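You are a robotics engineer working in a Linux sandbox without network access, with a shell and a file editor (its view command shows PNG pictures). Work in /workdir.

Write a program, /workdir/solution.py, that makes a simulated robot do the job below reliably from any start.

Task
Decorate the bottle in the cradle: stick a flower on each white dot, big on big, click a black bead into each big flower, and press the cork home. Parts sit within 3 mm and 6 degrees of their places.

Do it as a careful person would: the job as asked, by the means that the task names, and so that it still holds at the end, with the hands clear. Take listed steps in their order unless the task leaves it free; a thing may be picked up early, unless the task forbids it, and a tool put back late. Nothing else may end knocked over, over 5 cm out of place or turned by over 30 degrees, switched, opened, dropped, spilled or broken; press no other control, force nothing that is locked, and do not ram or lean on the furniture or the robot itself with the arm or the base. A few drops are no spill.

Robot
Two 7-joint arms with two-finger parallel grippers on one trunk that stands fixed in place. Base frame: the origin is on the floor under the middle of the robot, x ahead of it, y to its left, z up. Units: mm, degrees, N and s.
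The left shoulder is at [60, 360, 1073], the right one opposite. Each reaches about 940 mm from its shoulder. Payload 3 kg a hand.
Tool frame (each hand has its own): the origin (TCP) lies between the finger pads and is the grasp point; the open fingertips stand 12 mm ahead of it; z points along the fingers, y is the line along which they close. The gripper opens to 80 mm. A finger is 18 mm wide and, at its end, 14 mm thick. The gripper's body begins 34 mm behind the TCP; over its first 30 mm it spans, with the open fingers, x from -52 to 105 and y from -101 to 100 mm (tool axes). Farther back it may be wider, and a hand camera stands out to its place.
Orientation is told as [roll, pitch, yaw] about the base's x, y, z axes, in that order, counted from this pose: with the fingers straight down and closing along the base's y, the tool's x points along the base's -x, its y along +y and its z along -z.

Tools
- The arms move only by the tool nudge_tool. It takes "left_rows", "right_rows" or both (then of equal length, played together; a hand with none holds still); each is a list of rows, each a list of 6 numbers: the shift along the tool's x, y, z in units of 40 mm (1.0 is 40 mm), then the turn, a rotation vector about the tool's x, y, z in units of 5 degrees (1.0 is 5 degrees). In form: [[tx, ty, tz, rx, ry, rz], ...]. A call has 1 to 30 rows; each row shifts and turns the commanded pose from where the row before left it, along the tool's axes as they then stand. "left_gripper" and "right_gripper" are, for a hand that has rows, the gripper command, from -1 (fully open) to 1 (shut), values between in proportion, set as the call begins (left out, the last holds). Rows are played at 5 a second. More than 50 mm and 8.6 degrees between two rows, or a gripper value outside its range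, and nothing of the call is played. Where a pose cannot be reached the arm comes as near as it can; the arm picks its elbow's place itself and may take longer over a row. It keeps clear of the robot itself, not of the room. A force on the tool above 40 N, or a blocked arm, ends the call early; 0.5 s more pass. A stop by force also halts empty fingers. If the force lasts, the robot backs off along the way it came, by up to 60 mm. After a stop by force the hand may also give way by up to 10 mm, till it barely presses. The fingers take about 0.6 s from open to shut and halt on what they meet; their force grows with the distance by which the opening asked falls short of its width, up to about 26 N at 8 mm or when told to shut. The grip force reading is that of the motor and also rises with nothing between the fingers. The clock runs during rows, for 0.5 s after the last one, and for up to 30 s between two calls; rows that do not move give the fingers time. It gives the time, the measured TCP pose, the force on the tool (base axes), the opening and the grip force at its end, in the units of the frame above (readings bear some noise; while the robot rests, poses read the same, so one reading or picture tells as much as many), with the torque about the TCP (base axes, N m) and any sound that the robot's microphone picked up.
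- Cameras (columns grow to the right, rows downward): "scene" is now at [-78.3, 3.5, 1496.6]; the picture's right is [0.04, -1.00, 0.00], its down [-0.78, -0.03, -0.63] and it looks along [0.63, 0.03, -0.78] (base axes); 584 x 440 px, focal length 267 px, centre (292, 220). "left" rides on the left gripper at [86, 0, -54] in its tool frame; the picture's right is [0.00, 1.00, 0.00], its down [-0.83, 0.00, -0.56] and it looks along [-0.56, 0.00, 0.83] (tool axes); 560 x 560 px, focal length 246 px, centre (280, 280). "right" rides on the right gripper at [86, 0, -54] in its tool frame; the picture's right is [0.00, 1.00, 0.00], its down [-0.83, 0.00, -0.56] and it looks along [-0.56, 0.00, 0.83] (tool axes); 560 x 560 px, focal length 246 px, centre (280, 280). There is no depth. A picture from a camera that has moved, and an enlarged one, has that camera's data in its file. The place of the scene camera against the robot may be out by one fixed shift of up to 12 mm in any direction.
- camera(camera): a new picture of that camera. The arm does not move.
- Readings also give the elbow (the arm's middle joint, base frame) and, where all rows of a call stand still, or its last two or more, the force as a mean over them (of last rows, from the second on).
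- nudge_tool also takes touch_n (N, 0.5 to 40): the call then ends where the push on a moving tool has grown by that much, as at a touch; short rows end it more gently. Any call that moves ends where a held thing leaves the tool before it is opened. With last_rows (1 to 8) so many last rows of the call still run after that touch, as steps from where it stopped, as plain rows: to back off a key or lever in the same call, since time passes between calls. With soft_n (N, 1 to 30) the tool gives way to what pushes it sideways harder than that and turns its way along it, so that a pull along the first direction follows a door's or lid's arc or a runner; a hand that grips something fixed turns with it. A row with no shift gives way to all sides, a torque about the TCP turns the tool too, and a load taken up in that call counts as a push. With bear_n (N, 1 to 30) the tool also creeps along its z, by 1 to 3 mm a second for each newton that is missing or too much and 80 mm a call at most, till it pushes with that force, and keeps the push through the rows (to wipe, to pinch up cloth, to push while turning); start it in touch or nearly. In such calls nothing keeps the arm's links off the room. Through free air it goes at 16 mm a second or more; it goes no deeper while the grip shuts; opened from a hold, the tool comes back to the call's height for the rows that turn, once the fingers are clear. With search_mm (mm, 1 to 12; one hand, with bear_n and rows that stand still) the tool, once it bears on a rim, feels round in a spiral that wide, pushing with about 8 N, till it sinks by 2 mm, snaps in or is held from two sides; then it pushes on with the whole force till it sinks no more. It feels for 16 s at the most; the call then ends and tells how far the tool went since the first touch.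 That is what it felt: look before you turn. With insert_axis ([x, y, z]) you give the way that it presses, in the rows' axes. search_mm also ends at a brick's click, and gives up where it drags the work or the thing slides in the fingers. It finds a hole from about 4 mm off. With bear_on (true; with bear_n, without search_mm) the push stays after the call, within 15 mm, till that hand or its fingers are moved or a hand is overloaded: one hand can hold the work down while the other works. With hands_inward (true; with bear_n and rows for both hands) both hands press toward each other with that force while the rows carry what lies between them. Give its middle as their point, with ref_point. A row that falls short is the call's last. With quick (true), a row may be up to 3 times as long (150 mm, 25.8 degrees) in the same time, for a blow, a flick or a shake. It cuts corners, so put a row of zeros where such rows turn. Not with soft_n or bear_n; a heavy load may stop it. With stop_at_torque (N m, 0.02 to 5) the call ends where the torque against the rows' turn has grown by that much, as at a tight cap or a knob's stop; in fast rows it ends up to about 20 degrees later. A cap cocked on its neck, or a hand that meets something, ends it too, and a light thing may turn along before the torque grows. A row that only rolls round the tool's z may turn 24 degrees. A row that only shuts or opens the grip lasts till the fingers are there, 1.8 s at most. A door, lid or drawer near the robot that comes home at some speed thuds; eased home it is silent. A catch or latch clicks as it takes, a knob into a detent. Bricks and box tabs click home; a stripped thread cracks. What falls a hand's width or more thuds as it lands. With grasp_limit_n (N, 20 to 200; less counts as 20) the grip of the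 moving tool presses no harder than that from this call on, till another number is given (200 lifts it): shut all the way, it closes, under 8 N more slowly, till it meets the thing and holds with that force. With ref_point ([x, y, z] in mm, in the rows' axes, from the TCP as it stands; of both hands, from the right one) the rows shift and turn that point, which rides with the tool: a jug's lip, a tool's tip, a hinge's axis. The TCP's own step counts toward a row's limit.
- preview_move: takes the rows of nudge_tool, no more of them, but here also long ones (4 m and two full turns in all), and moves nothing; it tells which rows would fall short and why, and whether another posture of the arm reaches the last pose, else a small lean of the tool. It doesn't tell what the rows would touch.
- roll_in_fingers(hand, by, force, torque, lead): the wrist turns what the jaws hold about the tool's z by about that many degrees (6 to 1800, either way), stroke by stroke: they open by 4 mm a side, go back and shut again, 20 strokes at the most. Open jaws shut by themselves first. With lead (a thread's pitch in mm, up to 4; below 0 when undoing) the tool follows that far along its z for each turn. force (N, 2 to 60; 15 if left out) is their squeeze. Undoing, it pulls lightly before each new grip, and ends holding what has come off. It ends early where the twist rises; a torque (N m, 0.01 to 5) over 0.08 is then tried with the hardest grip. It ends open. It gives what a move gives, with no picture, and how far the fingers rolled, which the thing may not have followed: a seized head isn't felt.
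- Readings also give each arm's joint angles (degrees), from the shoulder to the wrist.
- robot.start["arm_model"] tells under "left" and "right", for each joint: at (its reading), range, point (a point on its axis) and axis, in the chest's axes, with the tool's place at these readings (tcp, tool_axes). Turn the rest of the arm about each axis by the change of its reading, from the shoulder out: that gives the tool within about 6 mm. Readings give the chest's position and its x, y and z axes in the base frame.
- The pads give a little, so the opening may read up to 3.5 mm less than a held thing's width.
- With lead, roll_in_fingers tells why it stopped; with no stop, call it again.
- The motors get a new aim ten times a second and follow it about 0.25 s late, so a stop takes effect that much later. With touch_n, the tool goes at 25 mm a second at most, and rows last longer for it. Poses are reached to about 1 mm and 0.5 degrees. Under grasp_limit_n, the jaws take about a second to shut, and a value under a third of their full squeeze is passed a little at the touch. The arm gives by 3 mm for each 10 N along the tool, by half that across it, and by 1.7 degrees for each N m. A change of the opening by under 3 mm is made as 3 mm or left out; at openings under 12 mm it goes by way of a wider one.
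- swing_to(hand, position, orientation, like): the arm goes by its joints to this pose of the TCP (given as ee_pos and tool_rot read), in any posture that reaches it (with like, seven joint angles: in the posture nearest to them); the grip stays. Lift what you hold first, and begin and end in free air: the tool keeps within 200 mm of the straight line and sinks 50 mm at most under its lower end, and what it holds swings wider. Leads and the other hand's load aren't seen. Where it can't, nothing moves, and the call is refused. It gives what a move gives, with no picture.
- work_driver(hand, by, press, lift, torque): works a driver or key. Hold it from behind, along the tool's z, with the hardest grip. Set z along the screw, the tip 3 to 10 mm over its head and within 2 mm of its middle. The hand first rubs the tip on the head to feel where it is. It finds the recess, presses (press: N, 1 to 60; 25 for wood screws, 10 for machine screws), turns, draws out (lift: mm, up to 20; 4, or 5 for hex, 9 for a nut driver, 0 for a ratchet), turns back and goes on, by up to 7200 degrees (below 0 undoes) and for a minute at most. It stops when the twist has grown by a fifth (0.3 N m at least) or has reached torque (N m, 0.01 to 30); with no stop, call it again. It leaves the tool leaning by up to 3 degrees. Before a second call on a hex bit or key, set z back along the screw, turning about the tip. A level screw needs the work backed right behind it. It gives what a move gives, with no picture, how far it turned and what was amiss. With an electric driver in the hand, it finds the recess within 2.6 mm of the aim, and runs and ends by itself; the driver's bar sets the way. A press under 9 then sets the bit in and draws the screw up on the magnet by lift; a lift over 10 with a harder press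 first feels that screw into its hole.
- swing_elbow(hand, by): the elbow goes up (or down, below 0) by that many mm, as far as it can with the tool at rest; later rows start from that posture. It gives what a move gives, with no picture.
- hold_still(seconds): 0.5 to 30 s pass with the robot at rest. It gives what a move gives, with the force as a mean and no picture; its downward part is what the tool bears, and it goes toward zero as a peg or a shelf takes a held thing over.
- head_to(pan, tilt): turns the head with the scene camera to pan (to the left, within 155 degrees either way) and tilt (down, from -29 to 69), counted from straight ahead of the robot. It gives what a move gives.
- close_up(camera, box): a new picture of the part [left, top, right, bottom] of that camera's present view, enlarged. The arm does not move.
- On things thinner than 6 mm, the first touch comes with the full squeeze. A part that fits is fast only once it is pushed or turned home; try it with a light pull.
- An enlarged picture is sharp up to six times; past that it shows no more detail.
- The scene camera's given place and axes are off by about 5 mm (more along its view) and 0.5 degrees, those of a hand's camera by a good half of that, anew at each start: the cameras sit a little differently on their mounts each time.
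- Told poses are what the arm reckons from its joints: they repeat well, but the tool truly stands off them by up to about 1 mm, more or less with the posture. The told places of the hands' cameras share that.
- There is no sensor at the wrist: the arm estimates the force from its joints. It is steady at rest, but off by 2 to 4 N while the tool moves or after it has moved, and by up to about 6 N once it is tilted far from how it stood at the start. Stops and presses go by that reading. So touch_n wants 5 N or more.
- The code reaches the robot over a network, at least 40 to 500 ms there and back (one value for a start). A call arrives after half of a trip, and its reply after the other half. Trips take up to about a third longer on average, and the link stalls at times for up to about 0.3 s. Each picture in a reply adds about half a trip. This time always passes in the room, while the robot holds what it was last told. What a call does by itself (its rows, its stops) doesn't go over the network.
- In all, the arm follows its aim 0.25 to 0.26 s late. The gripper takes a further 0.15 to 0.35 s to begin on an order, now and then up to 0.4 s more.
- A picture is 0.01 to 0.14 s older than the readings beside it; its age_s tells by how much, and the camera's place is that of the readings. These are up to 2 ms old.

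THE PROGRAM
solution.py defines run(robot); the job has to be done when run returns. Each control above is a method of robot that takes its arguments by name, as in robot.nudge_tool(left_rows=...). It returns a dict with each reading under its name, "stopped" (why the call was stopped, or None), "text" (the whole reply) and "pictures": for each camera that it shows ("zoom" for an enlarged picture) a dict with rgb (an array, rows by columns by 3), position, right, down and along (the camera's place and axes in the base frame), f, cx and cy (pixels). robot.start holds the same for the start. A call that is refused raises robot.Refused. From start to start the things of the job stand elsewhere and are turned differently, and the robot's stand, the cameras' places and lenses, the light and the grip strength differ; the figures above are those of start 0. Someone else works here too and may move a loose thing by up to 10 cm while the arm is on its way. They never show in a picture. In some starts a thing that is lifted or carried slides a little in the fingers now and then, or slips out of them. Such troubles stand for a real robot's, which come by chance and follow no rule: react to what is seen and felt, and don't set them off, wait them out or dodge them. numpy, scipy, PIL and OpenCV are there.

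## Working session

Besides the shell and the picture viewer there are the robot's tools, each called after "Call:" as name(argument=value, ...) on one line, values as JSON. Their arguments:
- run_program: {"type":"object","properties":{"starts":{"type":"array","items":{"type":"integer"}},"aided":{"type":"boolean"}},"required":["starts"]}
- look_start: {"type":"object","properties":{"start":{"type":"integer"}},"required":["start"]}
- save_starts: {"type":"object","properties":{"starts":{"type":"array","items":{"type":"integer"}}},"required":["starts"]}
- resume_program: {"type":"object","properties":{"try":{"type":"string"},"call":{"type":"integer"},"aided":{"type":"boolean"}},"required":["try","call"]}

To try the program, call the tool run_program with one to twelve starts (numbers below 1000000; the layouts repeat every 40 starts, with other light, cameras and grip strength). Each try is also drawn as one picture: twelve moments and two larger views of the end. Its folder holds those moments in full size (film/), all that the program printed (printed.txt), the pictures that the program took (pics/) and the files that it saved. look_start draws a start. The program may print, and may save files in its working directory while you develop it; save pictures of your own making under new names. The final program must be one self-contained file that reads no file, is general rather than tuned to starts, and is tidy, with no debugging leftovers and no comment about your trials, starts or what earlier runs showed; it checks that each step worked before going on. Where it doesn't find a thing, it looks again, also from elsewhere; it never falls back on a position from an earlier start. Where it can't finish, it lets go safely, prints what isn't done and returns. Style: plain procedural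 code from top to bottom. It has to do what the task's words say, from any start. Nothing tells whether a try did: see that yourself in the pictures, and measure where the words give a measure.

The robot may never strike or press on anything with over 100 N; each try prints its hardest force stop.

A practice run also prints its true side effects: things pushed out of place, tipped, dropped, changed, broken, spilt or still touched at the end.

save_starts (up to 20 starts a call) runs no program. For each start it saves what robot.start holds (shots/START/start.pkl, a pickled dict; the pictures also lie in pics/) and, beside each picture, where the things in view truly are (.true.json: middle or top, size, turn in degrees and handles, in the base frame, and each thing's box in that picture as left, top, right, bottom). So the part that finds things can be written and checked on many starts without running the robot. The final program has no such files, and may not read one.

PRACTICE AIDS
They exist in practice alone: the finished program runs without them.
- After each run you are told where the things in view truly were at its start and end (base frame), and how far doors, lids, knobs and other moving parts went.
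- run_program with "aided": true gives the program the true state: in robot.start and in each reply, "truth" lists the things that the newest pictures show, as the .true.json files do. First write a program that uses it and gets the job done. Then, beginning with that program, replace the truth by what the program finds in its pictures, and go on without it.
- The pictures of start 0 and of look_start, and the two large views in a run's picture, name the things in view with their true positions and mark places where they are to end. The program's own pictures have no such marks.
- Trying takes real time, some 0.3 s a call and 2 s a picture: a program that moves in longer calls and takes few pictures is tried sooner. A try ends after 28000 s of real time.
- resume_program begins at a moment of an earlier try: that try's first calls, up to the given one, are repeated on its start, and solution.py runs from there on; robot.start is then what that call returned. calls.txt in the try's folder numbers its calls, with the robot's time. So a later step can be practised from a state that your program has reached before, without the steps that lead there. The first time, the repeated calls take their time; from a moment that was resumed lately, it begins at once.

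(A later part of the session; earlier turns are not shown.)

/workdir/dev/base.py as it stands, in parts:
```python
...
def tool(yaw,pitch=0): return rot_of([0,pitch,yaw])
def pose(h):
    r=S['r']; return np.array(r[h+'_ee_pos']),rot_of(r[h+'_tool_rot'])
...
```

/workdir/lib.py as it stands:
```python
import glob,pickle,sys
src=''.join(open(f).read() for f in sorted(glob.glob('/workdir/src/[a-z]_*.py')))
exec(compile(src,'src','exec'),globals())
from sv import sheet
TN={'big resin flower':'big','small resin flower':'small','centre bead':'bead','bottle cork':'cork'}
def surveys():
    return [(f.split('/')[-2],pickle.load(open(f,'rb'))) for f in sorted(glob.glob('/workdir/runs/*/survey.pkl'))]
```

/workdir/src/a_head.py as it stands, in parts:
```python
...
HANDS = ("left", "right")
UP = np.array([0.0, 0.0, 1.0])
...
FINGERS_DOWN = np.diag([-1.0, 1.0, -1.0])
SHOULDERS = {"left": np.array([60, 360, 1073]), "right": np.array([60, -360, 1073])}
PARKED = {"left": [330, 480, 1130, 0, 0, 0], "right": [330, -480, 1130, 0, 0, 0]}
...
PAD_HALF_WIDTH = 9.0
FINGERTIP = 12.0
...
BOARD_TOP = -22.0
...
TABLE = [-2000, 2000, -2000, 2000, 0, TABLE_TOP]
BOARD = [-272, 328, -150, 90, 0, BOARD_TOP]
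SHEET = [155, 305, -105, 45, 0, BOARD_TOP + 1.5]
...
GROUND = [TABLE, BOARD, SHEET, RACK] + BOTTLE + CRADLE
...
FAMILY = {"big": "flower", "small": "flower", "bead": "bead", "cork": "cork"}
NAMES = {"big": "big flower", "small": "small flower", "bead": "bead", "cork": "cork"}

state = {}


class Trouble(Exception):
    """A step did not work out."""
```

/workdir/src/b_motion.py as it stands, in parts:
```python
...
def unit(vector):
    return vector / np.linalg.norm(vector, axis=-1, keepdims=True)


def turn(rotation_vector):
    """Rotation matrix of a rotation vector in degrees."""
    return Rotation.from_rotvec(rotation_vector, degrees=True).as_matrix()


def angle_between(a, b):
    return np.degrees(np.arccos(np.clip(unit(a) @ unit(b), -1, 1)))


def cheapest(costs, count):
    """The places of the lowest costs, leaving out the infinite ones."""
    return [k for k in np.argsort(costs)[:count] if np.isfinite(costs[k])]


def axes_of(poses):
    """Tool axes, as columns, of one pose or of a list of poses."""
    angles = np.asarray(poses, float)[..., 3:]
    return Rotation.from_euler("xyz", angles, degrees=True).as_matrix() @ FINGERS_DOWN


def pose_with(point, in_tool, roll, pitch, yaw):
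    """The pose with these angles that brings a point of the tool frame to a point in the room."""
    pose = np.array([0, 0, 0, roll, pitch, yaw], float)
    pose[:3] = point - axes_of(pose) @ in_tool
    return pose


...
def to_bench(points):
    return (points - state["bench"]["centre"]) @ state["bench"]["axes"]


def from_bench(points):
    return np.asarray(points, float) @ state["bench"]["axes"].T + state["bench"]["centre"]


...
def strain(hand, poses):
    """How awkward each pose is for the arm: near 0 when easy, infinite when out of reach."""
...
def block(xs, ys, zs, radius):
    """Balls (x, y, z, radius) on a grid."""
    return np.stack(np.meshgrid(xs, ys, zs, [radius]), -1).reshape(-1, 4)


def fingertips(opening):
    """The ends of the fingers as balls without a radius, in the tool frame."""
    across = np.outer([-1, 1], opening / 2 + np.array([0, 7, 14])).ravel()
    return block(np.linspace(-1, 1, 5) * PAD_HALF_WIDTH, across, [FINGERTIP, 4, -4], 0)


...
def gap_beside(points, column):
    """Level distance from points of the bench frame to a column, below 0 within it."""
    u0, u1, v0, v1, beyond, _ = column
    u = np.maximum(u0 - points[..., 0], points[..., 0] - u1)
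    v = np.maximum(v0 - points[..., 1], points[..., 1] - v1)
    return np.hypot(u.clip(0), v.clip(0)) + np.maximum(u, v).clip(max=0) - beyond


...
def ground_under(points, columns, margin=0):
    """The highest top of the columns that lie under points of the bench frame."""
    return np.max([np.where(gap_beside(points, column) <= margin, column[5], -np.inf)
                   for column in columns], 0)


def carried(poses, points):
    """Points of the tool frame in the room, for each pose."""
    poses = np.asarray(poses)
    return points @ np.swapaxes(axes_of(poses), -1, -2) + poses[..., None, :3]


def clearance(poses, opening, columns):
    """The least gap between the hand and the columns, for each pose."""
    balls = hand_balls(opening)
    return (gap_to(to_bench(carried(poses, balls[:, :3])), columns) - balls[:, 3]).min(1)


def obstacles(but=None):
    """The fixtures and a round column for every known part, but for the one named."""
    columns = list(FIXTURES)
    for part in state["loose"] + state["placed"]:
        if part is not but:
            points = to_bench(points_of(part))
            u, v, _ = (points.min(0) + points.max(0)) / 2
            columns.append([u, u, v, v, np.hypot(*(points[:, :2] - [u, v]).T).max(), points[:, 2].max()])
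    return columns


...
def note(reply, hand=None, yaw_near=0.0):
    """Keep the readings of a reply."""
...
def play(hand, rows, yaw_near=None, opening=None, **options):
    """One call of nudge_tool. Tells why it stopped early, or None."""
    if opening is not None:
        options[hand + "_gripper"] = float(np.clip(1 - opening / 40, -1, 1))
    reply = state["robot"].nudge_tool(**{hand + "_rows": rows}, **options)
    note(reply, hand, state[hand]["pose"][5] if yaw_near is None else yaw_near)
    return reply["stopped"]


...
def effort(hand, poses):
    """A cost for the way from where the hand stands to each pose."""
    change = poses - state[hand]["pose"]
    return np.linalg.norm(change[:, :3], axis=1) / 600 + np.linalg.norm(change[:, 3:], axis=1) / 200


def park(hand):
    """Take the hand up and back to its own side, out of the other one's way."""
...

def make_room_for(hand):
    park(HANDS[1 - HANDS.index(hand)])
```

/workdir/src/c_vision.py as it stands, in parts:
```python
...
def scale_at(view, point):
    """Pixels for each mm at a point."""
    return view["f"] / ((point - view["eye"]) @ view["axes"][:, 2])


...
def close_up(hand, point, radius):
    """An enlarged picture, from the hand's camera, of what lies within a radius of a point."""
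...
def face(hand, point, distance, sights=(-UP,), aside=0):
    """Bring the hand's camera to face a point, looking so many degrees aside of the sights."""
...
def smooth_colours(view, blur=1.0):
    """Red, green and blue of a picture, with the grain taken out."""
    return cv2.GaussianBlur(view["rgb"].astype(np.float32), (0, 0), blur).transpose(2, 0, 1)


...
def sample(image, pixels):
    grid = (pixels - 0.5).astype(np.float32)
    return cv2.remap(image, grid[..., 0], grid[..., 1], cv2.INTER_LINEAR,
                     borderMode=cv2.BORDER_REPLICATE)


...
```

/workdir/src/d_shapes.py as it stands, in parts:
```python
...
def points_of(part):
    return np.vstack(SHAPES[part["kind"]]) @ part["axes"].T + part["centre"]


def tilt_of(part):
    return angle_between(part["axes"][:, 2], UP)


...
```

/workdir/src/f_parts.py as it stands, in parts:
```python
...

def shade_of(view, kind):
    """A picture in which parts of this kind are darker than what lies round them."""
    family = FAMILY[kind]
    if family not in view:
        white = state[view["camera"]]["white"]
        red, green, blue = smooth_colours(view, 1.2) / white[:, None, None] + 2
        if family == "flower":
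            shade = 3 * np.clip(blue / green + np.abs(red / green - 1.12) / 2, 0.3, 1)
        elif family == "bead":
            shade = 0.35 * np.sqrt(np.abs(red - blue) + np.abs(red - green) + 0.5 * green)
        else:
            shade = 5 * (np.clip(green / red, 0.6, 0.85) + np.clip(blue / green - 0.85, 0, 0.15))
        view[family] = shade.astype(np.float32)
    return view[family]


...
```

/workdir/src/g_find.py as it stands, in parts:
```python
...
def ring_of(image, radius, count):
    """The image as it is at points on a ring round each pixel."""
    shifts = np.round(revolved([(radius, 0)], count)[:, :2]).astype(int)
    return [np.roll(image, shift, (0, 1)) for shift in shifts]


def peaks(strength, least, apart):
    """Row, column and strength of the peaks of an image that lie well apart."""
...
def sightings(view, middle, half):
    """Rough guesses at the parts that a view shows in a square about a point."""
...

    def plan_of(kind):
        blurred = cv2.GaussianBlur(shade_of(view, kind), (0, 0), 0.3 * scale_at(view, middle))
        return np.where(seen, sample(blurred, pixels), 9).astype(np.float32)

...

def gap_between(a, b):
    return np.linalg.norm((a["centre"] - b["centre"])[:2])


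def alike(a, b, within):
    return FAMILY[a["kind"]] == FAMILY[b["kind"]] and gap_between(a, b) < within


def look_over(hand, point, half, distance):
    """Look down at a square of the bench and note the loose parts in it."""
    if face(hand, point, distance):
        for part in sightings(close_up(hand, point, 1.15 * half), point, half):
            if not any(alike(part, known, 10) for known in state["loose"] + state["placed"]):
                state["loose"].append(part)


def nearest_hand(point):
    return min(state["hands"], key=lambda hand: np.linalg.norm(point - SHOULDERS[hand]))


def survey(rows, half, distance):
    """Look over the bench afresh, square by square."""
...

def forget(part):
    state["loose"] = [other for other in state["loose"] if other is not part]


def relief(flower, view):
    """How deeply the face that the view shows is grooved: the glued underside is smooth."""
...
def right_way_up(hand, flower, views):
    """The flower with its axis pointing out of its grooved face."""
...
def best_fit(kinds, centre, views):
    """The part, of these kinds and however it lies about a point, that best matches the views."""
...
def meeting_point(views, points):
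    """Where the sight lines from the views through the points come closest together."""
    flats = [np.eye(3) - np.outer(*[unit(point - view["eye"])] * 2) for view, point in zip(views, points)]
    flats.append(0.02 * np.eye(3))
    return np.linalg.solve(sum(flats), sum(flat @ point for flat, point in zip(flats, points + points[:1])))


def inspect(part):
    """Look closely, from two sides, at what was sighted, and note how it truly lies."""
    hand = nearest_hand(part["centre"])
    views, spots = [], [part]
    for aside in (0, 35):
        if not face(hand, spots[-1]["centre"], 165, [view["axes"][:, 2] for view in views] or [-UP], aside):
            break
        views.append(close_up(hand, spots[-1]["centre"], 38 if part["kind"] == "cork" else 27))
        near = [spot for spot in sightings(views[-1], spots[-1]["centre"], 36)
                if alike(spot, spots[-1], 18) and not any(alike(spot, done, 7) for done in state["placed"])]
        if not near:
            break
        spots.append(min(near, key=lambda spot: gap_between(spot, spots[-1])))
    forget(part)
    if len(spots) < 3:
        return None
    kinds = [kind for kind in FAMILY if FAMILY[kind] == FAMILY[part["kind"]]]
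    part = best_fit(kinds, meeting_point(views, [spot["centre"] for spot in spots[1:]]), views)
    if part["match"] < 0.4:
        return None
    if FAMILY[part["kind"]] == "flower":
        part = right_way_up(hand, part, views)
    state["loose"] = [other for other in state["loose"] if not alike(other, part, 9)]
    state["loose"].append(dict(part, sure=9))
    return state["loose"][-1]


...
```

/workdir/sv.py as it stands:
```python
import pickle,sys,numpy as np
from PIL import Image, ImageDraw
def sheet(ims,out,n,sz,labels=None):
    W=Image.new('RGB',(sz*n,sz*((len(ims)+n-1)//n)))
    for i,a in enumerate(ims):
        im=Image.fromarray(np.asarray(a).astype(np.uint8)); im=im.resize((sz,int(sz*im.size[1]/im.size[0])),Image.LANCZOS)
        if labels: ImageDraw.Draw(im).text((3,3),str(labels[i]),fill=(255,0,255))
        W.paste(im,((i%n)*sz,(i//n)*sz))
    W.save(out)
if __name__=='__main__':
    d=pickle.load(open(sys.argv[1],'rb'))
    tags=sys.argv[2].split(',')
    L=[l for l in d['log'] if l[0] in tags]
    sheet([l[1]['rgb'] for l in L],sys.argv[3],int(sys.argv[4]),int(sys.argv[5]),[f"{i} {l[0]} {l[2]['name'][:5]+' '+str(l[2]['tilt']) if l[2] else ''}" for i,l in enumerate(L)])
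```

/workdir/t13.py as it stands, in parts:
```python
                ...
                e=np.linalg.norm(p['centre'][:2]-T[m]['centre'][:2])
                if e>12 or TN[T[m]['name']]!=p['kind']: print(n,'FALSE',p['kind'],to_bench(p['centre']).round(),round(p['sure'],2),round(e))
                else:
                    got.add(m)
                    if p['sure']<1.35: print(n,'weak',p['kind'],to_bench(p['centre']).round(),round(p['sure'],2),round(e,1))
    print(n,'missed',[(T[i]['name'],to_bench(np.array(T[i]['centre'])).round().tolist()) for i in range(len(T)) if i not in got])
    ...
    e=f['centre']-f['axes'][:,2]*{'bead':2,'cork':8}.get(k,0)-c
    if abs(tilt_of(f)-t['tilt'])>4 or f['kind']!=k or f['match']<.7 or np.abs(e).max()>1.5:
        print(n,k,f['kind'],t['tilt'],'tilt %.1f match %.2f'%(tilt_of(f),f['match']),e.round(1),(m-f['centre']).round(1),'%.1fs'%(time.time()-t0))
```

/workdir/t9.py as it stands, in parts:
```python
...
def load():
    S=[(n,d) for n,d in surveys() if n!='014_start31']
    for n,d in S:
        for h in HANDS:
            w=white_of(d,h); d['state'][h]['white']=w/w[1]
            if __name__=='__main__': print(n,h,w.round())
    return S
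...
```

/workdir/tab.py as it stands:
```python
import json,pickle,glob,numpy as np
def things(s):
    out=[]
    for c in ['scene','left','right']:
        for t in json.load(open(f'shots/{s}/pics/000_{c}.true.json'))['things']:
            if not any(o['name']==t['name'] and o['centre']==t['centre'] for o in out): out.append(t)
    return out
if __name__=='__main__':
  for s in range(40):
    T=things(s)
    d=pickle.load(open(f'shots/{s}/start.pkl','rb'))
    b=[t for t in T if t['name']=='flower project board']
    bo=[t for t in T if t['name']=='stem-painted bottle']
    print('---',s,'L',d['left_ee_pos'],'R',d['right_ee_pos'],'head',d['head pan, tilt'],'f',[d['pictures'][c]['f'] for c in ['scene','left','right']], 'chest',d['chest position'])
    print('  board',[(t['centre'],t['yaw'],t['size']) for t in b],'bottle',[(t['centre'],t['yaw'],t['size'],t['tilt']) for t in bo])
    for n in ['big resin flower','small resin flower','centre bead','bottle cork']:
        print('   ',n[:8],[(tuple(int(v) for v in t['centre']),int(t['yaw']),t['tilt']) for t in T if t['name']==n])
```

```bash
cd /workdir; python3 - <<'EOF'
p='src/f_parts.py'; s=open(p).read()
s=s.replace("shade = 5 * (np.clip(green / red, 0.6, 0.85) + np.clip(blue / green - 0.85, 0, 0.15))","shade = 6 * np.clip(np.maximum(green / red, blue / green - 0.11), 0.7, 0.87)")
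open(p,'w').write(s)
p='src/g_find.py'; s=open(p).read()
a=s.index('    def plan_of'); b=s.index('def gap_between')
s=s[:a]+'''    def plan_of(image):
        return sample(cv2.GaussianBlur(image, (0, 0), 0.3 * scale_at(view, middle)), pixels)

    def depth_of(mask, gaps):
        disc = cv2.getStructuringElement(cv2.MORPH_ELLIPSE, (gaps, gaps))
        whole = cv2.morphologyEx(np.pad(mask & seen, 9).astype(np.uint8), cv2.MORPH_CLOSE, disc)
        return cv2.GaussianBlur(cv2.distanceTransform(whole, cv2.DIST_L2, 5), (0, 0), 1)[9:-9, 9:-9]

    dark = cv2.morphologyEx(plan_of(shade_of(view, "bead")), cv2.MORPH_OPEN, np.ones((3, 3)))
    inner = np.percentile(ring_of(dark, 2, 4) + ring_of(dark, 4, 8), 70, axis=0)
    contrast = cv2.GaussianBlur(np.percentile(ring_of(dark, 9.5, 16), 30, axis=0) / inner, (0, 0), 1)
    colours = np.array([cv2.blur(plan_of(colour), (5, 5)) for colour in true_colours(view)])
    black = seen & (colours.max(0) < 1.35 * colours.min(0)) & (dark < 2.6)
    found = [("big" if depth > 8 else "small", row, column, depth / 4) for row, column, depth
             in peaks(depth_of(plan_of(shade_of(view, "big")) < 1.4, 9), 3.2, lambda depth: 1.6 * depth + 4)]
    found += [("bead", *peak) for peak in peaks(contrast * black, 1.12, lambda _: 11)]
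    found += [("cork", row, column, depth / 6) for row, column, depth
              in peaks(depth_of(plan_of(shade_of(view, "cork")) < 4.8, 3), 6, lambda _: 40)]
    return [{"kind": kind, "centre": grid[row, column], "axes": np.eye(3), "sure": sure}
            for kind, row, column, sure in found]


'''+s[b:]
open(p,'w').write(s)
p='src/f_parts.py'; s=open(p).read()
s=s.replace('''        white = state[view["camera"]]["white"]
        red, green, blue = smooth_colours(view, 1.2) / white[:, None, None] + 2
''','''        red, green, blue = true_colours(view)
''')
s=s.replace('''def shade_of(''','''def true_colours(view):
    """Red, green and blue of a hand camera's picture, without the camera's colour cast."""
    white = state[view["camera"]]["white"].astype(np.float32)
    return smooth_colours(view, 1.2) / white[:, None, None] + 2


def shade_of(''')
s=s.replace('view[family] = shade.astype(np.float32)','view[family] = shade')
open(p,'w').write(s)
s=open('t13.py').read()
s=s.replace("if e>12 or TN[T[m]['name']]!=p['kind']: print(n,'FALSE',p['kind'],to_bench(p['centre']).round(),round(p['sure'],2),round(e))","if e>12 or FAMILY[TN[T[m]['name']]]!=FAMILY[p['kind']]: print('F',p['kind'],to_bench(p['centre'])[:2].round(),'%.2f'%p['sure'],end='; ')")
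s=s.replace("print(n,'weak',p['kind'],to_bench(p['centre']).round(),round(p['sure'],2),round(e,1))","print('weak',p['kind'],'%.2f'%p['sure'],end='; ')")
s=s.replace("f['match']<.7 or","f['match']<.6 or")
open('t13.py','w').write(s)
EOF
python3 t13.py
```

```text
F bead [ -46. -172.] 1.16; weak small 0.81; weak bead 1.35; F cork [126.  -4.] 1.09; F bead [ 317. -169.] 1.13; 013_start31 missed []
F bead [-263.   93.] 1.13; weak small 1.32; F bead [157.  98.] 1.15; F bead [ 230. -153.] 1.13; F bead [ 242. -153.] 1.13; 013_start4 missed [('big resin flower', [152.0, -85.0, -15.0]), ('centre bead', [-230.0, 63.0, -15.0])]
F bead [ -44. -174.] 1.18; F bead [ -44. -153.] 1.16; weak small 1.24; F bead [ -19. -154.] 1.22; F bead [-117.   94.] 1.14; weak small 0.81; F bead [ 294. -154.] 1.17; F bead [156.  98.] 1.15; F bead [101. -41.] 1.15; F bead [ 246. -151.] 1.14; F bead [ 117. -152.] 1.13; F bead [ 234. -151.] 1.13; F bead [331. -17.] 1.16; 014_start13 missed []
F bead [-195. -177.] 1.24; weak bead 1.19; F bead [-117. -173.] 1.14; F bead [ -71. -177.] 1.24; F bead [  75. -178.] 1.19; F cork [ 160. -155.] 1.06; F bead [ 214. -177.] 1.16; 014_start15 missed []
F bead [-187.   98.] 1.15; F bead [-262.   97.] 1.15; F bead [-226.   97.] 1.13; F bead [-247.   97.] 1.12; weak small 1.32; F bead [-36.  98.] 1.13; F bead [-131.   97.] 1.13; F bead [-114.   98.] 1.13; F bead [-53.  98.] 1.12; F bead [ 134. -173.] 1.12; 014_start24 missed []
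013_start31 cork cork 90 tilt 91.8 match 0.74 [-0.2 -0.4 -1.6] [ 2.6 -4.4  1.7] 0.3s
013_start31 small not sighted [1, 0]
013_start31 bead bead 90 tilt 91.1 match 0.83 [-0.5 -0.5 -2. ] [ 1.  -0.5  2.9] 0.2s
013_start4 big not sighted [1, 0]
013_start4 small small 180 tilt 174.1 match 0.65 [ 0.2 -0.6  0.8] [0.6 1.2 1.4] 0.5s
014_start13 bead bead 103 tilt 97.6 match 0.76 [-0.2 -0.2  0.5] [ 1.3 -0.3  0.8] 0.2s
014_start13 small small 0 tilt 5.2 match 0.73 [0.3 0.7 0.6] [ 0.2  0.1 -1.4] 0.5s
014_start15 bead bead 180 tilt 175.5 match 0.74 [ 0.3  1.1 -6.8] [ 0.8 -0.6  7. ] 0.2s
014_start24 bead not sighted [1, 0]
```

```bash
cd /workdir; python3 - <<'EOF'
p='src/g_find.py'; s=open(p).read()
s=s.replace('''            if not any(alike(part, known, 10) for known in state["loose"] + state["placed"]):
                state["loose"].append(part)
''','''            same = [known for known in state["loose"] + state["placed"] if alike(part, known, 10)]
            if all(known["sure"] < part["sure"] for known in same):
                forget(*same)
                state["loose"].append(part)
''')
s=s.replace('''def forget(part):
    state["loose"] = [other for other in state["loose"] if other is not part]


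''','')
s=s.replace('''def look_over(''','''def forget(*parts):
    state["loose"] = [other for other in state["loose"] if not any(other is part for part in parts)]


def look_over(''')
a=s.index('def inspect(')
s=s[:a]+'''def rested(part):
    """The part, set level and on the ground under it where it nearly is so already."""
    axis, tilt = part["axes"][:, 2], tilt_of(part)
    even = 90 * round(tilt / 90)
    if abs(tilt - even) < 8:
        part = dict(part, axes=turn(unit(np.cross(UP, axis)) * (even - tilt)) @ part["axes"])
    lowest = to_bench(points_of(part))[:, 2].min()
    gap = ground_under(to_bench(part["centre"]), GROUND) - lowest
    return dict(part, centre=part["centre"] + UP * (0.6 * gap if abs(gap) < 3 else 0))


def inspect(part):
    """Look closely, from two sides, at what was sighted, and note how it truly lies."""
    hand = nearest_hand(part["centre"])
    spot, views, centres = part, [], []
    for aside in (0, 35):
        if face(hand, spot["centre"], 165, [view["axes"][:, 2] for view in views] or [-UP], aside):
            views.append(close_up(hand, spot["centre"], 40 if part["kind"] == "cork" else 28))
            near = [other for other in sightings(views[-1], spot["centre"], 40) if alike(other, spot, 18)
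                    and not any(alike(other, done, 7) for done in state["placed"])]
            if not near and not centres:
                break
            spot = min(near, key=lambda other: gap_between(other, spot), default=spot)
            centres.append(spot["centre"])
    forget(part)
    if len(centres) < 2:
        return None
    kinds = [kind for kind in FAMILY if FAMILY[kind] == FAMILY[part["kind"]]]
    part = best_fit(kinds, meeting_point(views, centres), views)
    log('fit', part)  # DEV
    if part["match"] < 0.48:
        return None
    if FAMILY[part["kind"]] == "flower":
        part = right_way_up(hand, part, views)
    forget(*[other for other in state["loose"] if alike(other, part, 12)])
    state["loose"].append(dict(rested(part), sure=9))
    return state["loose"][-1]


def find(kind, near):
    """A loose part of this kind, freshly measured; the bench is searched again if need be."""
    def doubt(part):
        return (np.linalg.norm(part["centre"] - near) + 1000 * (part["kind"] != kind)
                + 20000 * max(0, SURE - part["sure"]))

    for search in [None, ([-40], 150, 330), ([-115, 70], 100, 230), ([-150, -30, 90], 85, 200)]:
        if search:
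            survey(*search)
        for _ in range(7):
            hopes = [part for part in state["loose"] if FAMILY[part["kind"]] == FAMILY[kind]
                     and (part["kind"] == kind or "match" not in part)]
            if not hopes:
                break
            rough = min(hopes, key=doubt)
            part = inspect(rough)
            if part and part["kind"] == kind:
                return part
            if not part and rough["sure"] > SURE:
                look_over(nearest_hand(rough["centre"]), rough["centre"], 125, 280)
                forget(*[other for other in state["loose"] if alike(other, rough, 4)])
    raise Trouble(f"no loose {NAMES[kind]} was found")


'''
open(p,'w').write(s)
p='src/b_motion.py'; s=open(p).read()
s=s.replace("        if part is not but:\n","        if part is not but and part[\"sure\"] > SURE:\n")
s=s.replace('''def make_room_for(hand):
    park(HANDS[1 - HANDS.index(hand)])
''','''def make_room_for(hand):
    """Park the other hand, and go by this one's own measure of the bench."""
    park(HANDS[1 - HANDS.index(hand)])
    state["bench"] = state[hand].get("bench", state["bench"])
''')
s=s.replace('''    note(reply, hand, state[hand]["pose"][5] if yaw_near is None else yaw_near)
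''','''    note(reply, hand, state[hand]["pose"][5] if yaw_near is None else yaw_near)
    heard(reply)  # DEV
''')
open(p,'w').write(s)
p='src/a_head.py'; s=open(p).read()
s=s.replace('\nstate = {}','''# How far below its origin a part bears on its seat, and how far short of it the grip may leave it.
SHOULDER = {"big": 4.5, "small": 4.5, "bead": 3.9, "cork": 9.5}
MAY_STOP_SHORT = {"big": 0.1, "small": 0.1, "bead": 3.2, "cork": 6.0}
# Half the length and half the width of the patch where a pad touches a part.
CONTACT = {"big": (3.3, 5), "small": (3.3, 3.2), "bead": (3.3, 1.5), "cork": (7, 4)}
SURE = 1.3

state = {}''')
open(p,'w').write(s)
EOF
cat > src/h_plan.py <<'EOF'
# ---------------------------------------------------------------- planning

def in_hand(part, pose):
    """A part of the room in the frame of the tool."""
    axes = axes_of(pose)
    return dict(part, centre=(part["centre"] - pose[:3]) @ axes, axes=axes.T @ part["axes"])


def in_room(held, pose):
    axes = axes_of(pose)
    return dict(held, centre=pose[:3] + axes @ held["centre"], axes=axes @ held["axes"])


def width_of(held):
    return np.ptp(points_of(held)[:, 1])


def shortfall(kind, centres, axes):
    """How far short of its seat a held part must stay to keep the fingertips off the work."""
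    corners = block([-PAD_HALF_WIDTH, PAD_HALF_WIDTH], [0], [FINGERTIP, -6], 0)[:, :3]
    ahead = (centres * axes).sum(-1) - (axes @ corners.T).min(-1)
    return np.maximum(0, ahead - SHOULDER[kind] + 0.7)


def wound(poses):
    """The poses at each winding of the wrist, and for each the row that it came from."""
    poses = np.c_[poses[:, :5], (poses[:, 5] + 180) % 360 - 180]
    every = np.vstack([poses + [0, 0, 0, 0, 0, turns * 360] for turns in (0, -1, 1)])
    keep = np.abs(every[:, 5]) < 275
    return every[keep], np.tile(np.arange(len(poses)), 3)[keep]


def pose_costs(hand, poses, openings, columns):
    """What speaks against each pose: nearness of obstacles, strain, and the way there."""
    costs = np.full(len(poses), np.inf)
    for opening in np.unique(openings):
        rows = np.flatnonzero(np.broadcast_to(openings, len(poses)) == opening)
        rows = rows[clearance(poses[rows], opening, columns) > 0.2]
        if len(rows):
            gaps = clearance(poses[rows] + np.r_[4 * UP, 0, 0, 0], opening, columns)
            costs[rows] = 3 * np.exp(-gaps / 2)
    free = np.isfinite(costs)
    if free.any():
        costs[free] += strain(hand, poses[free]) + effort(hand, poses[free]) / 4
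    return costs


def grips(hand, part, to_fit):
    """Poses in which the fingers would hold the part, with an opening and a cost for each.

    A grip `to_fit` has to be square to the part and to leave its lower end free.
    """
    kind, axis = part["kind"], part["axes"][:, 2]
    across = part["axes"][:, 0] if abs(axis[2]) > 0.98 else np.cross(UP, axis)
    first = np.degrees(np.arctan2(across[1], across[0])) - 90
    rolls = (0, -10, 10, -20, 20, -30, 30) if kind == "cork" else (0,)
    angles = np.array([[0, 0, 0, roll, pitch, first + yaw] for roll in rolls
                       for pitch in range(-35, 51, 5) for yaw in range(0, 360, 9)])
    skew = np.degrees(np.arcsin(np.abs(axes_of(angles)[:, :, 1] @ axis).clip(0, 1)))
    keep = skew < (10 if to_fit else 91 if kind == "bead" else 35)
    angles, skew = angles[keep], skew[keep]
    axes = axes_of(angles)
    spans = np.einsum("pi,ni->np", points_of(part) - part["centre"], axes[:, :, 1])
    widths = np.ptp(spans, axis=1)
    openings = np.ceil(widths / 2) * 2 + 5
    middles = part["centre"] + axes[:, :, 1] * (spans.max(1) + spans.min(1))[:, None] / 2
    forward = unit(np.cross(axes[:, :, 1], UP))
    columns = [column for column in obstacles(part) if gap_beside(to_bench(part["centre"]), column) < 60]
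    tips = np.array([np.vstack([fingertips(opening), fingertips(width - 1)])[:, :3]
                     for opening, width in zip(openings, widths)]) @ axes.transpose(0, 2, 1)
    lying = np.einsum("nij,i->nj", axes, axis)
    patch = block(*[size * np.array([-1, 0, 1]) for size in CONTACT[kind]], [0], 0)[:, :2]
    patch = (patch[:, :1] * lying[:, None, ::2]
             + patch[:, 1:] * unit(lying[:, None, 2::-2] * [1, -1] + 1e-9))
    best, poses = np.full(len(angles), np.inf), angles.copy()
    for offset in np.arange(-7.5, 8, 1.5):
        places = middles - axes[:, :, 2] * (2 if kind == "cork" else 5) + forward * offset
        points = to_bench(places[:, None] + tips)
        least = (ground_under(points, columns, 1.2) + 0.7 - points[..., 2]).max(1).clip(0)
        for lift in (0, 0.7, 1.5, 2.5):
            lifted = places + np.outer(least + lift, UP)
            centres = np.einsum("nij,ni->nj", axes, part["centre"] - lifted)
            touches = centres[:, None, ::2] + patch
            margins = np.minimum(PAD_HALF_WIDTH - np.abs(touches[..., 0]), FINGERTIP - touches[..., 1])
            hold = np.clip(margins / 3 + 0.5, 0, 1).mean(1)
            short = shortfall(kind, centres, lying) * to_fit
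            costs = 6 * (1 - hold) + 0.02 * np.abs(centres[:, 0]) + 0.6 * short + 0.05 * lift
            costs[(hold < 0.4) | (short > MAY_STOP_SHORT[kind] - 0.05)] = np.inf
            poses[costs < best, :3] = lifted[costs < best]
            best = np.minimum(best, costs)
    best += np.minimum(skew, 25) / 6 + np.abs(angles[:, 3]) / 15 + np.abs(angles[:, 4]) / 60
    if FAMILY[kind] == "flower":
        best += 1.5 * (widths - widths.min()) / (0.045 * widths.min())
    poses, rows = wound(poses[np.isfinite(best)])
    best, openings = best[np.isfinite(best)][rows], openings[np.isfinite(best)][rows]
    return poses, openings, best + pose_costs(hand, poses, openings, obstacles(part))


def poses_about(centre, axis, point, pointing):
    """Poses, all round an axis of the room, that lay a point and a line of the tool on it."""
    first = Rotation.align_vectors([axis], [pointing])[0].as_matrix()
    axes = turn(np.outer(np.arange(0, 360, 6), axis)) @ first
    angles = Rotation.from_matrix(axes @ FINGERS_DOWN).as_euler("xyz", degrees=True)
    poses = np.c_[centre - axes @ point, angles]
    return wound(poses[np.abs(angles[:, 0]) < 45])[0]


def seatings(hand, held, seat, but=None):
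    """Poses in which the held part would sit in its seat, with a cost for each."""
    kind, pointing = held["kind"], unit(held["axes"][:, 2] * [1, 0, 1])
    short = shortfall(kind, held["centre"], pointing)
    centre = seat["centre"] + seat["axis"] * (SHOULDER[kind] + short)
    poses = poses_about(centre, seat["axis"], held["centre"], pointing)
    costs = pose_costs(hand, poses, width_of(held) + 4, obstacles(but))
    return poses, costs + np.abs(poses[:, 3]) / 15


def layings(hand, held, but=None):
    """Poses that would lay the held part on a free spot of the board, ready for a better grip."""
    columns = [column for column in obstacles(but) if column not in (TABLE, BOARD, SHEET)]
    spots = block(np.arange(-180, 281, 20), np.arange(-100, 41, 20), [BOARD_TOP], 0)[:, :3]
    room = np.min([gap_beside(spots, column) for column in columns], 0)
    room = np.minimum(room, 25 + np.abs(gap_beside(spots, SHEET)))
    handy = np.abs(np.linalg.norm(from_bench(spots) - SHOULDERS[hand], axis=1) - 680)
    shared = np.max([np.linalg.norm(from_bench(spots) - place, axis=1) for place in SHOULDERS.values()], 0)
    spot = spots[np.argmax(6 * room.clip(max=50) - handy / 2 - (shared - 780).clip(0))]
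    spot = from_bench([spot[0], spot[1], ground_under(spot, GROUND)])
    poses = np.array([pose_with(spot, held["centre"], 0, pitch, yaw)
                      for pitch in range(-35, 51, 5) for yaw in range(-260, 261, 20)])
    bottoms = carried(poses, points_of(held))[..., 2].min(1)
    lowest = np.minimum(bottoms, carried(poses, fingertips(30)[:, :3])[..., 2].min(1))
    poses[:, 2] += spot[2] + 0.8 - lowest
    axes = axes_of(poses) @ held["axes"][:, 2]
    tilts = angle_between(axes, UP)
    if FAMILY[held["kind"]] == "flower":
        costs = np.where(tilts < 35, tilts / 15, 6 + np.abs(tilts - 88) / 8)
    else:
        way = from_bench([-1, 0, 0]) - from_bench([0, 0, 0]) if held["kind"] == "cork" else SHOULDERS[hand] - spot
        costs = np.abs(tilts - 90) / 10 + angle_between(axes * [1, 1, 0] + 1e-9, way * [1, 1, 0]) / 40
    costs += (bottoms - lowest) / 3
    rows = cheapest(costs, 150)
    return poses[rows], costs[rows] + pose_costs(hand, poses[rows], width_of(held) + 8, obstacles(but))


def plans(part, seat):
    """Ways to pick a part up, best first: to fit it in a seat or, with none, to lay it down anew."""
    found = []
    for hand in state["hands"]:
        poses, openings, costs = grips(hand, part, seat is not None)
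        onward = {}
        for k in cheapest(costs, 300):
            if len(found) > 5 and costs[k] > sorted(plan["cost"] for plan in found)[5]:
                break
            held = in_hand(part, poses[k])
            lean = round(np.degrees(np.arctan2(*held["axes"][::2, 2])) / 5)
            if lean not in onward:
                ends = seatings(hand, held, seat, part) if seat else layings(hand, held, part)
                onward[lean] = ends[1].min(initial=np.inf)
            if np.isfinite(onward[lean]):
                found.append({"hand": hand, "pose": poses[k], "opening": openings[k],
                              "cost": costs[k] + onward[lean]})
    return sorted(found, key=lambda plan: plan["cost"])


EOF
cat > t15.py <<'EOF'
from lib import *
import lib,time
from tab import things
class Rb: pass
def setup(s):
    rb=Rb(); rb.start=pickle.load(open(f'shots/{s}/start.pkl','rb'))
    T=things(s); state.clear(); state.update(robot=rb,loose=[],placed=[],hands=HANDS)
    for h in HANDS: state[h]=dict(pose=np.array(PARKED[h],float),opening=80)
    bo=[t for t in T if t['name']=='stem-painted bottle'][0]
    state['bench']=dict(kind='bottle',centre=np.array(bo['centre']),axes=turn(UP*(bo['yaw']-90)))
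    return T
DOTS=[('big',-14.3,-21.6),('big',31.8,-7.5),('big',-0.3,23.3),('small',66.6,-25.7),('small',46.6,27.3),('small',79.1,8.4)]
if __name__=='__main__':
  for s in map(int,sys.argv[1:]):
    T=setup(s); t0=time.time()
    state['placed']=[dict(kind=k,centre=from_bench([u,v,26.5]),axes=np.eye(3),sure=9) for k,u,v in DOTS]
    out=[]
    for i in range(3):
        seat=dict(centre=state['placed'][i]['centre']+UP*4.5,axis=UP); row=[]
        for h in HANDS:
            r=[]
            for p in (-35,-30,-25,-20,-15,-10):
                a=np.radians(-p); d=np.array([np.sin(a),0,np.cos(a)]); st=np.array([-np.cos(a),0,np.sin(a)])
                c=d*(d@[9,0,12]-5.1)+st*(st@[-9,0,12]-3.2-2.5)
                held=dict(kind='bead',centre=c,axes=np.c_[np.cross([0,1,0],-st),[0,1,0],-st])
                P,C=seatings(h,held,seat)
                r.append('%.1f'%C.min() if np.isfinite(C.min()) else '-')
            row.append(' '.join(r))
        out.append(' | '.join(row))
    print(s,state['bench']['centre'][:2],' || '.join(out),'%.0fs'%(time.time()-t0))
EOF
python3 t15.py 0 1 2 3 4 5 15 16 24 31 39
```

```text
0 [560.  76.] 0.8 0.8 0.9 0.9 0.9 0.9 | 0.9 0.9 0.9 1.0 1.0 1.1 || 0.8 0.8 0.9 0.9 0.9 0.9 | 0.9 0.9 0.9 1.0 1.1 1.7 || 0.8 0.8 0.8 0.8 0.9 - | 1.0 1.2 1.9 - - - 2s
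1 [596.  41.] 0.8 0.8 0.9 0.9 0.9 0.9 | 0.9 0.9 0.9 0.9 1.0 1.2 || 0.9 0.9 0.9 1.0 1.0 1.0 | 0.9 0.9 0.9 1.0 1.0 1.4 || 0.8 0.9 0.9 0.9 0.9 - | 0.9 1.1 1.5 1.8 - - 1sTraceback (most recent call last):
  File "/workdir/t15.py", line 15, in <module>
    T=setup(s); t0=time.time()
  File "/workdir/t15.py", line 9, in setup
    bo=[t for t in T if t['name']=='stem-painted bottle'][0]
       ~~~~~~~~~~~~~~~~~~~~~~~~~~~~~~~~~~~~~~~~~~~~~~~~~~^^^
IndexError: list index out of range
```

```bash
cd /workdir; python3 - <<'EOF'
s=open('t15.py').read()
s=s.replace("""    bo=[t for t in T if t['name']=='stem-painted bottle'][0]
    state['bench']=dict(kind='bottle',centre=np.array(bo['centre']),axes=turn(UP*(bo['yaw']-90)))
""","""    bo=[t for t in T if t['name']=='stem-painted bottle']; bd=[t for t in T if t['name']=='flower project board']
    if bo: c,A=np.array(bo[0]['centre']),turn(UP*(bo[0]['yaw']-90))
    elif bd: A=turn(UP*bd[0]['yaw']); c=np.array(bd[0]['centre'])-A@[27.5,-30,-15]
    else: return None
    state['bench']=dict(kind='bottle',centre=c,axes=A)
""").replace("T=setup(s); t0=time.time()","T=setup(s); t0=time.time()\n    if T is None: continue")
s=s.replace("    print(s,state","    if s<6 or '- -' in ' '.join(out): print(s,state")
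open('t15.py','w').write(s)
EOF
python3 t15.py 3 4 15 16 24 31 39 20 21 22 23
```

```text
3 [666. -30.] 0.9 0.9 1.0 1.0 1.0 1.0 | 0.9 0.9 0.9 0.9 1.0 1.1 || 1.0 1.0 1.0 1.1 1.1 1.1 | 0.9 0.9 0.9 0.9 0.9 1.1 || 0.9 0.9 0.9 1.0 1.0 - | 0.9 1.1 1.3 1.4 1.7 - 1s
4 [631.   5.] 0.9 0.9 1.0 1.0 1.0 1.0 | 0.9 0.9 0.9 0.9 1.0 1.1 || 0.9 0.9 1.0 1.0 1.0 1.0 | 0.9 0.9 0.9 0.9 1.0 1.2 || 0.9 0.9 0.9 0.9 0.9 - | 0.9 1.1 1.3 1.5 1.9 - 1s
16 [750. -43.] 1.0 1.0 1.0 1.0 1.0 1.1 | 1.0 1.0 1.0 1.0 1.0 1.0 || 1.0 1.1 1.1 1.1 1.1 1.1 | 0.9 0.9 1.0 1.0 1.0 1.2 || 1.1 1.4 - - - - | 1.0 1.3 - - - - 1s
24 [700. 207.] 0.8 0.9 0.9 0.9 0.9 1.1 | 1.2 1.3 1.3 1.3 1.3 1.3 || 0.9 0.9 0.9 1.0 1.1 1.3 | 1.1 1.1 1.2 1.2 1.2 1.2 || 0.9 0.9 1.0 1.2 1.3 - | 1.4 1.8 - - - - 1s
31 [850.  57.] 1.1 1.1 1.1 1.1 1.1 1.1 | 1.4 1.5 1.5 1.5 1.5 1.5 || 1.2 1.2 1.2 1.2 1.2 1.2 | 1.3 1.3 1.4 1.4 1.4 1.4 || 1.3 1.6 - - - - | - - - - - - 1s
39 [800. -93.] 1.1 1.1 1.1 1.1 1.1 1.2 | 1.0 1.0 1.0 1.0 1.0 1.0 || 1.4 1.5 1.5 1.5 1.5 1.5 | 1.0 1.0 1.0 1.0 1.0 1.3 || 1.5 1.9 - - - - | 1.1 1.3 - - - - 1s
22 [560.  76.] 0.8 0.8 0.9 0.9 0.9 0.9 | 0.9 0.9 0.9 1.0 1.0 1.2 || 0.8 0.8 0.9 0.9 0.9 0.9 | 0.9 0.9 0.9 1.0 1.1 1.7 || 0.8 0.8 0.8 0.8 0.9 - | 1.0 1.2 1.9 - - - 1s
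23 [550.  57.] 0.8 0.8 0.9 1.0 1.0 1.0 | 1.0 1.0 1.0 1.0 1.0 1.0 || 0.8 0.9 0.9 1.0 1.0 1.1 | 0.8 0.9 0.9 1.0 1.0 1.1 || 0.8 0.8 0.8 0.9 0.9 - | 0.9 1.3 - - - - 1s
```

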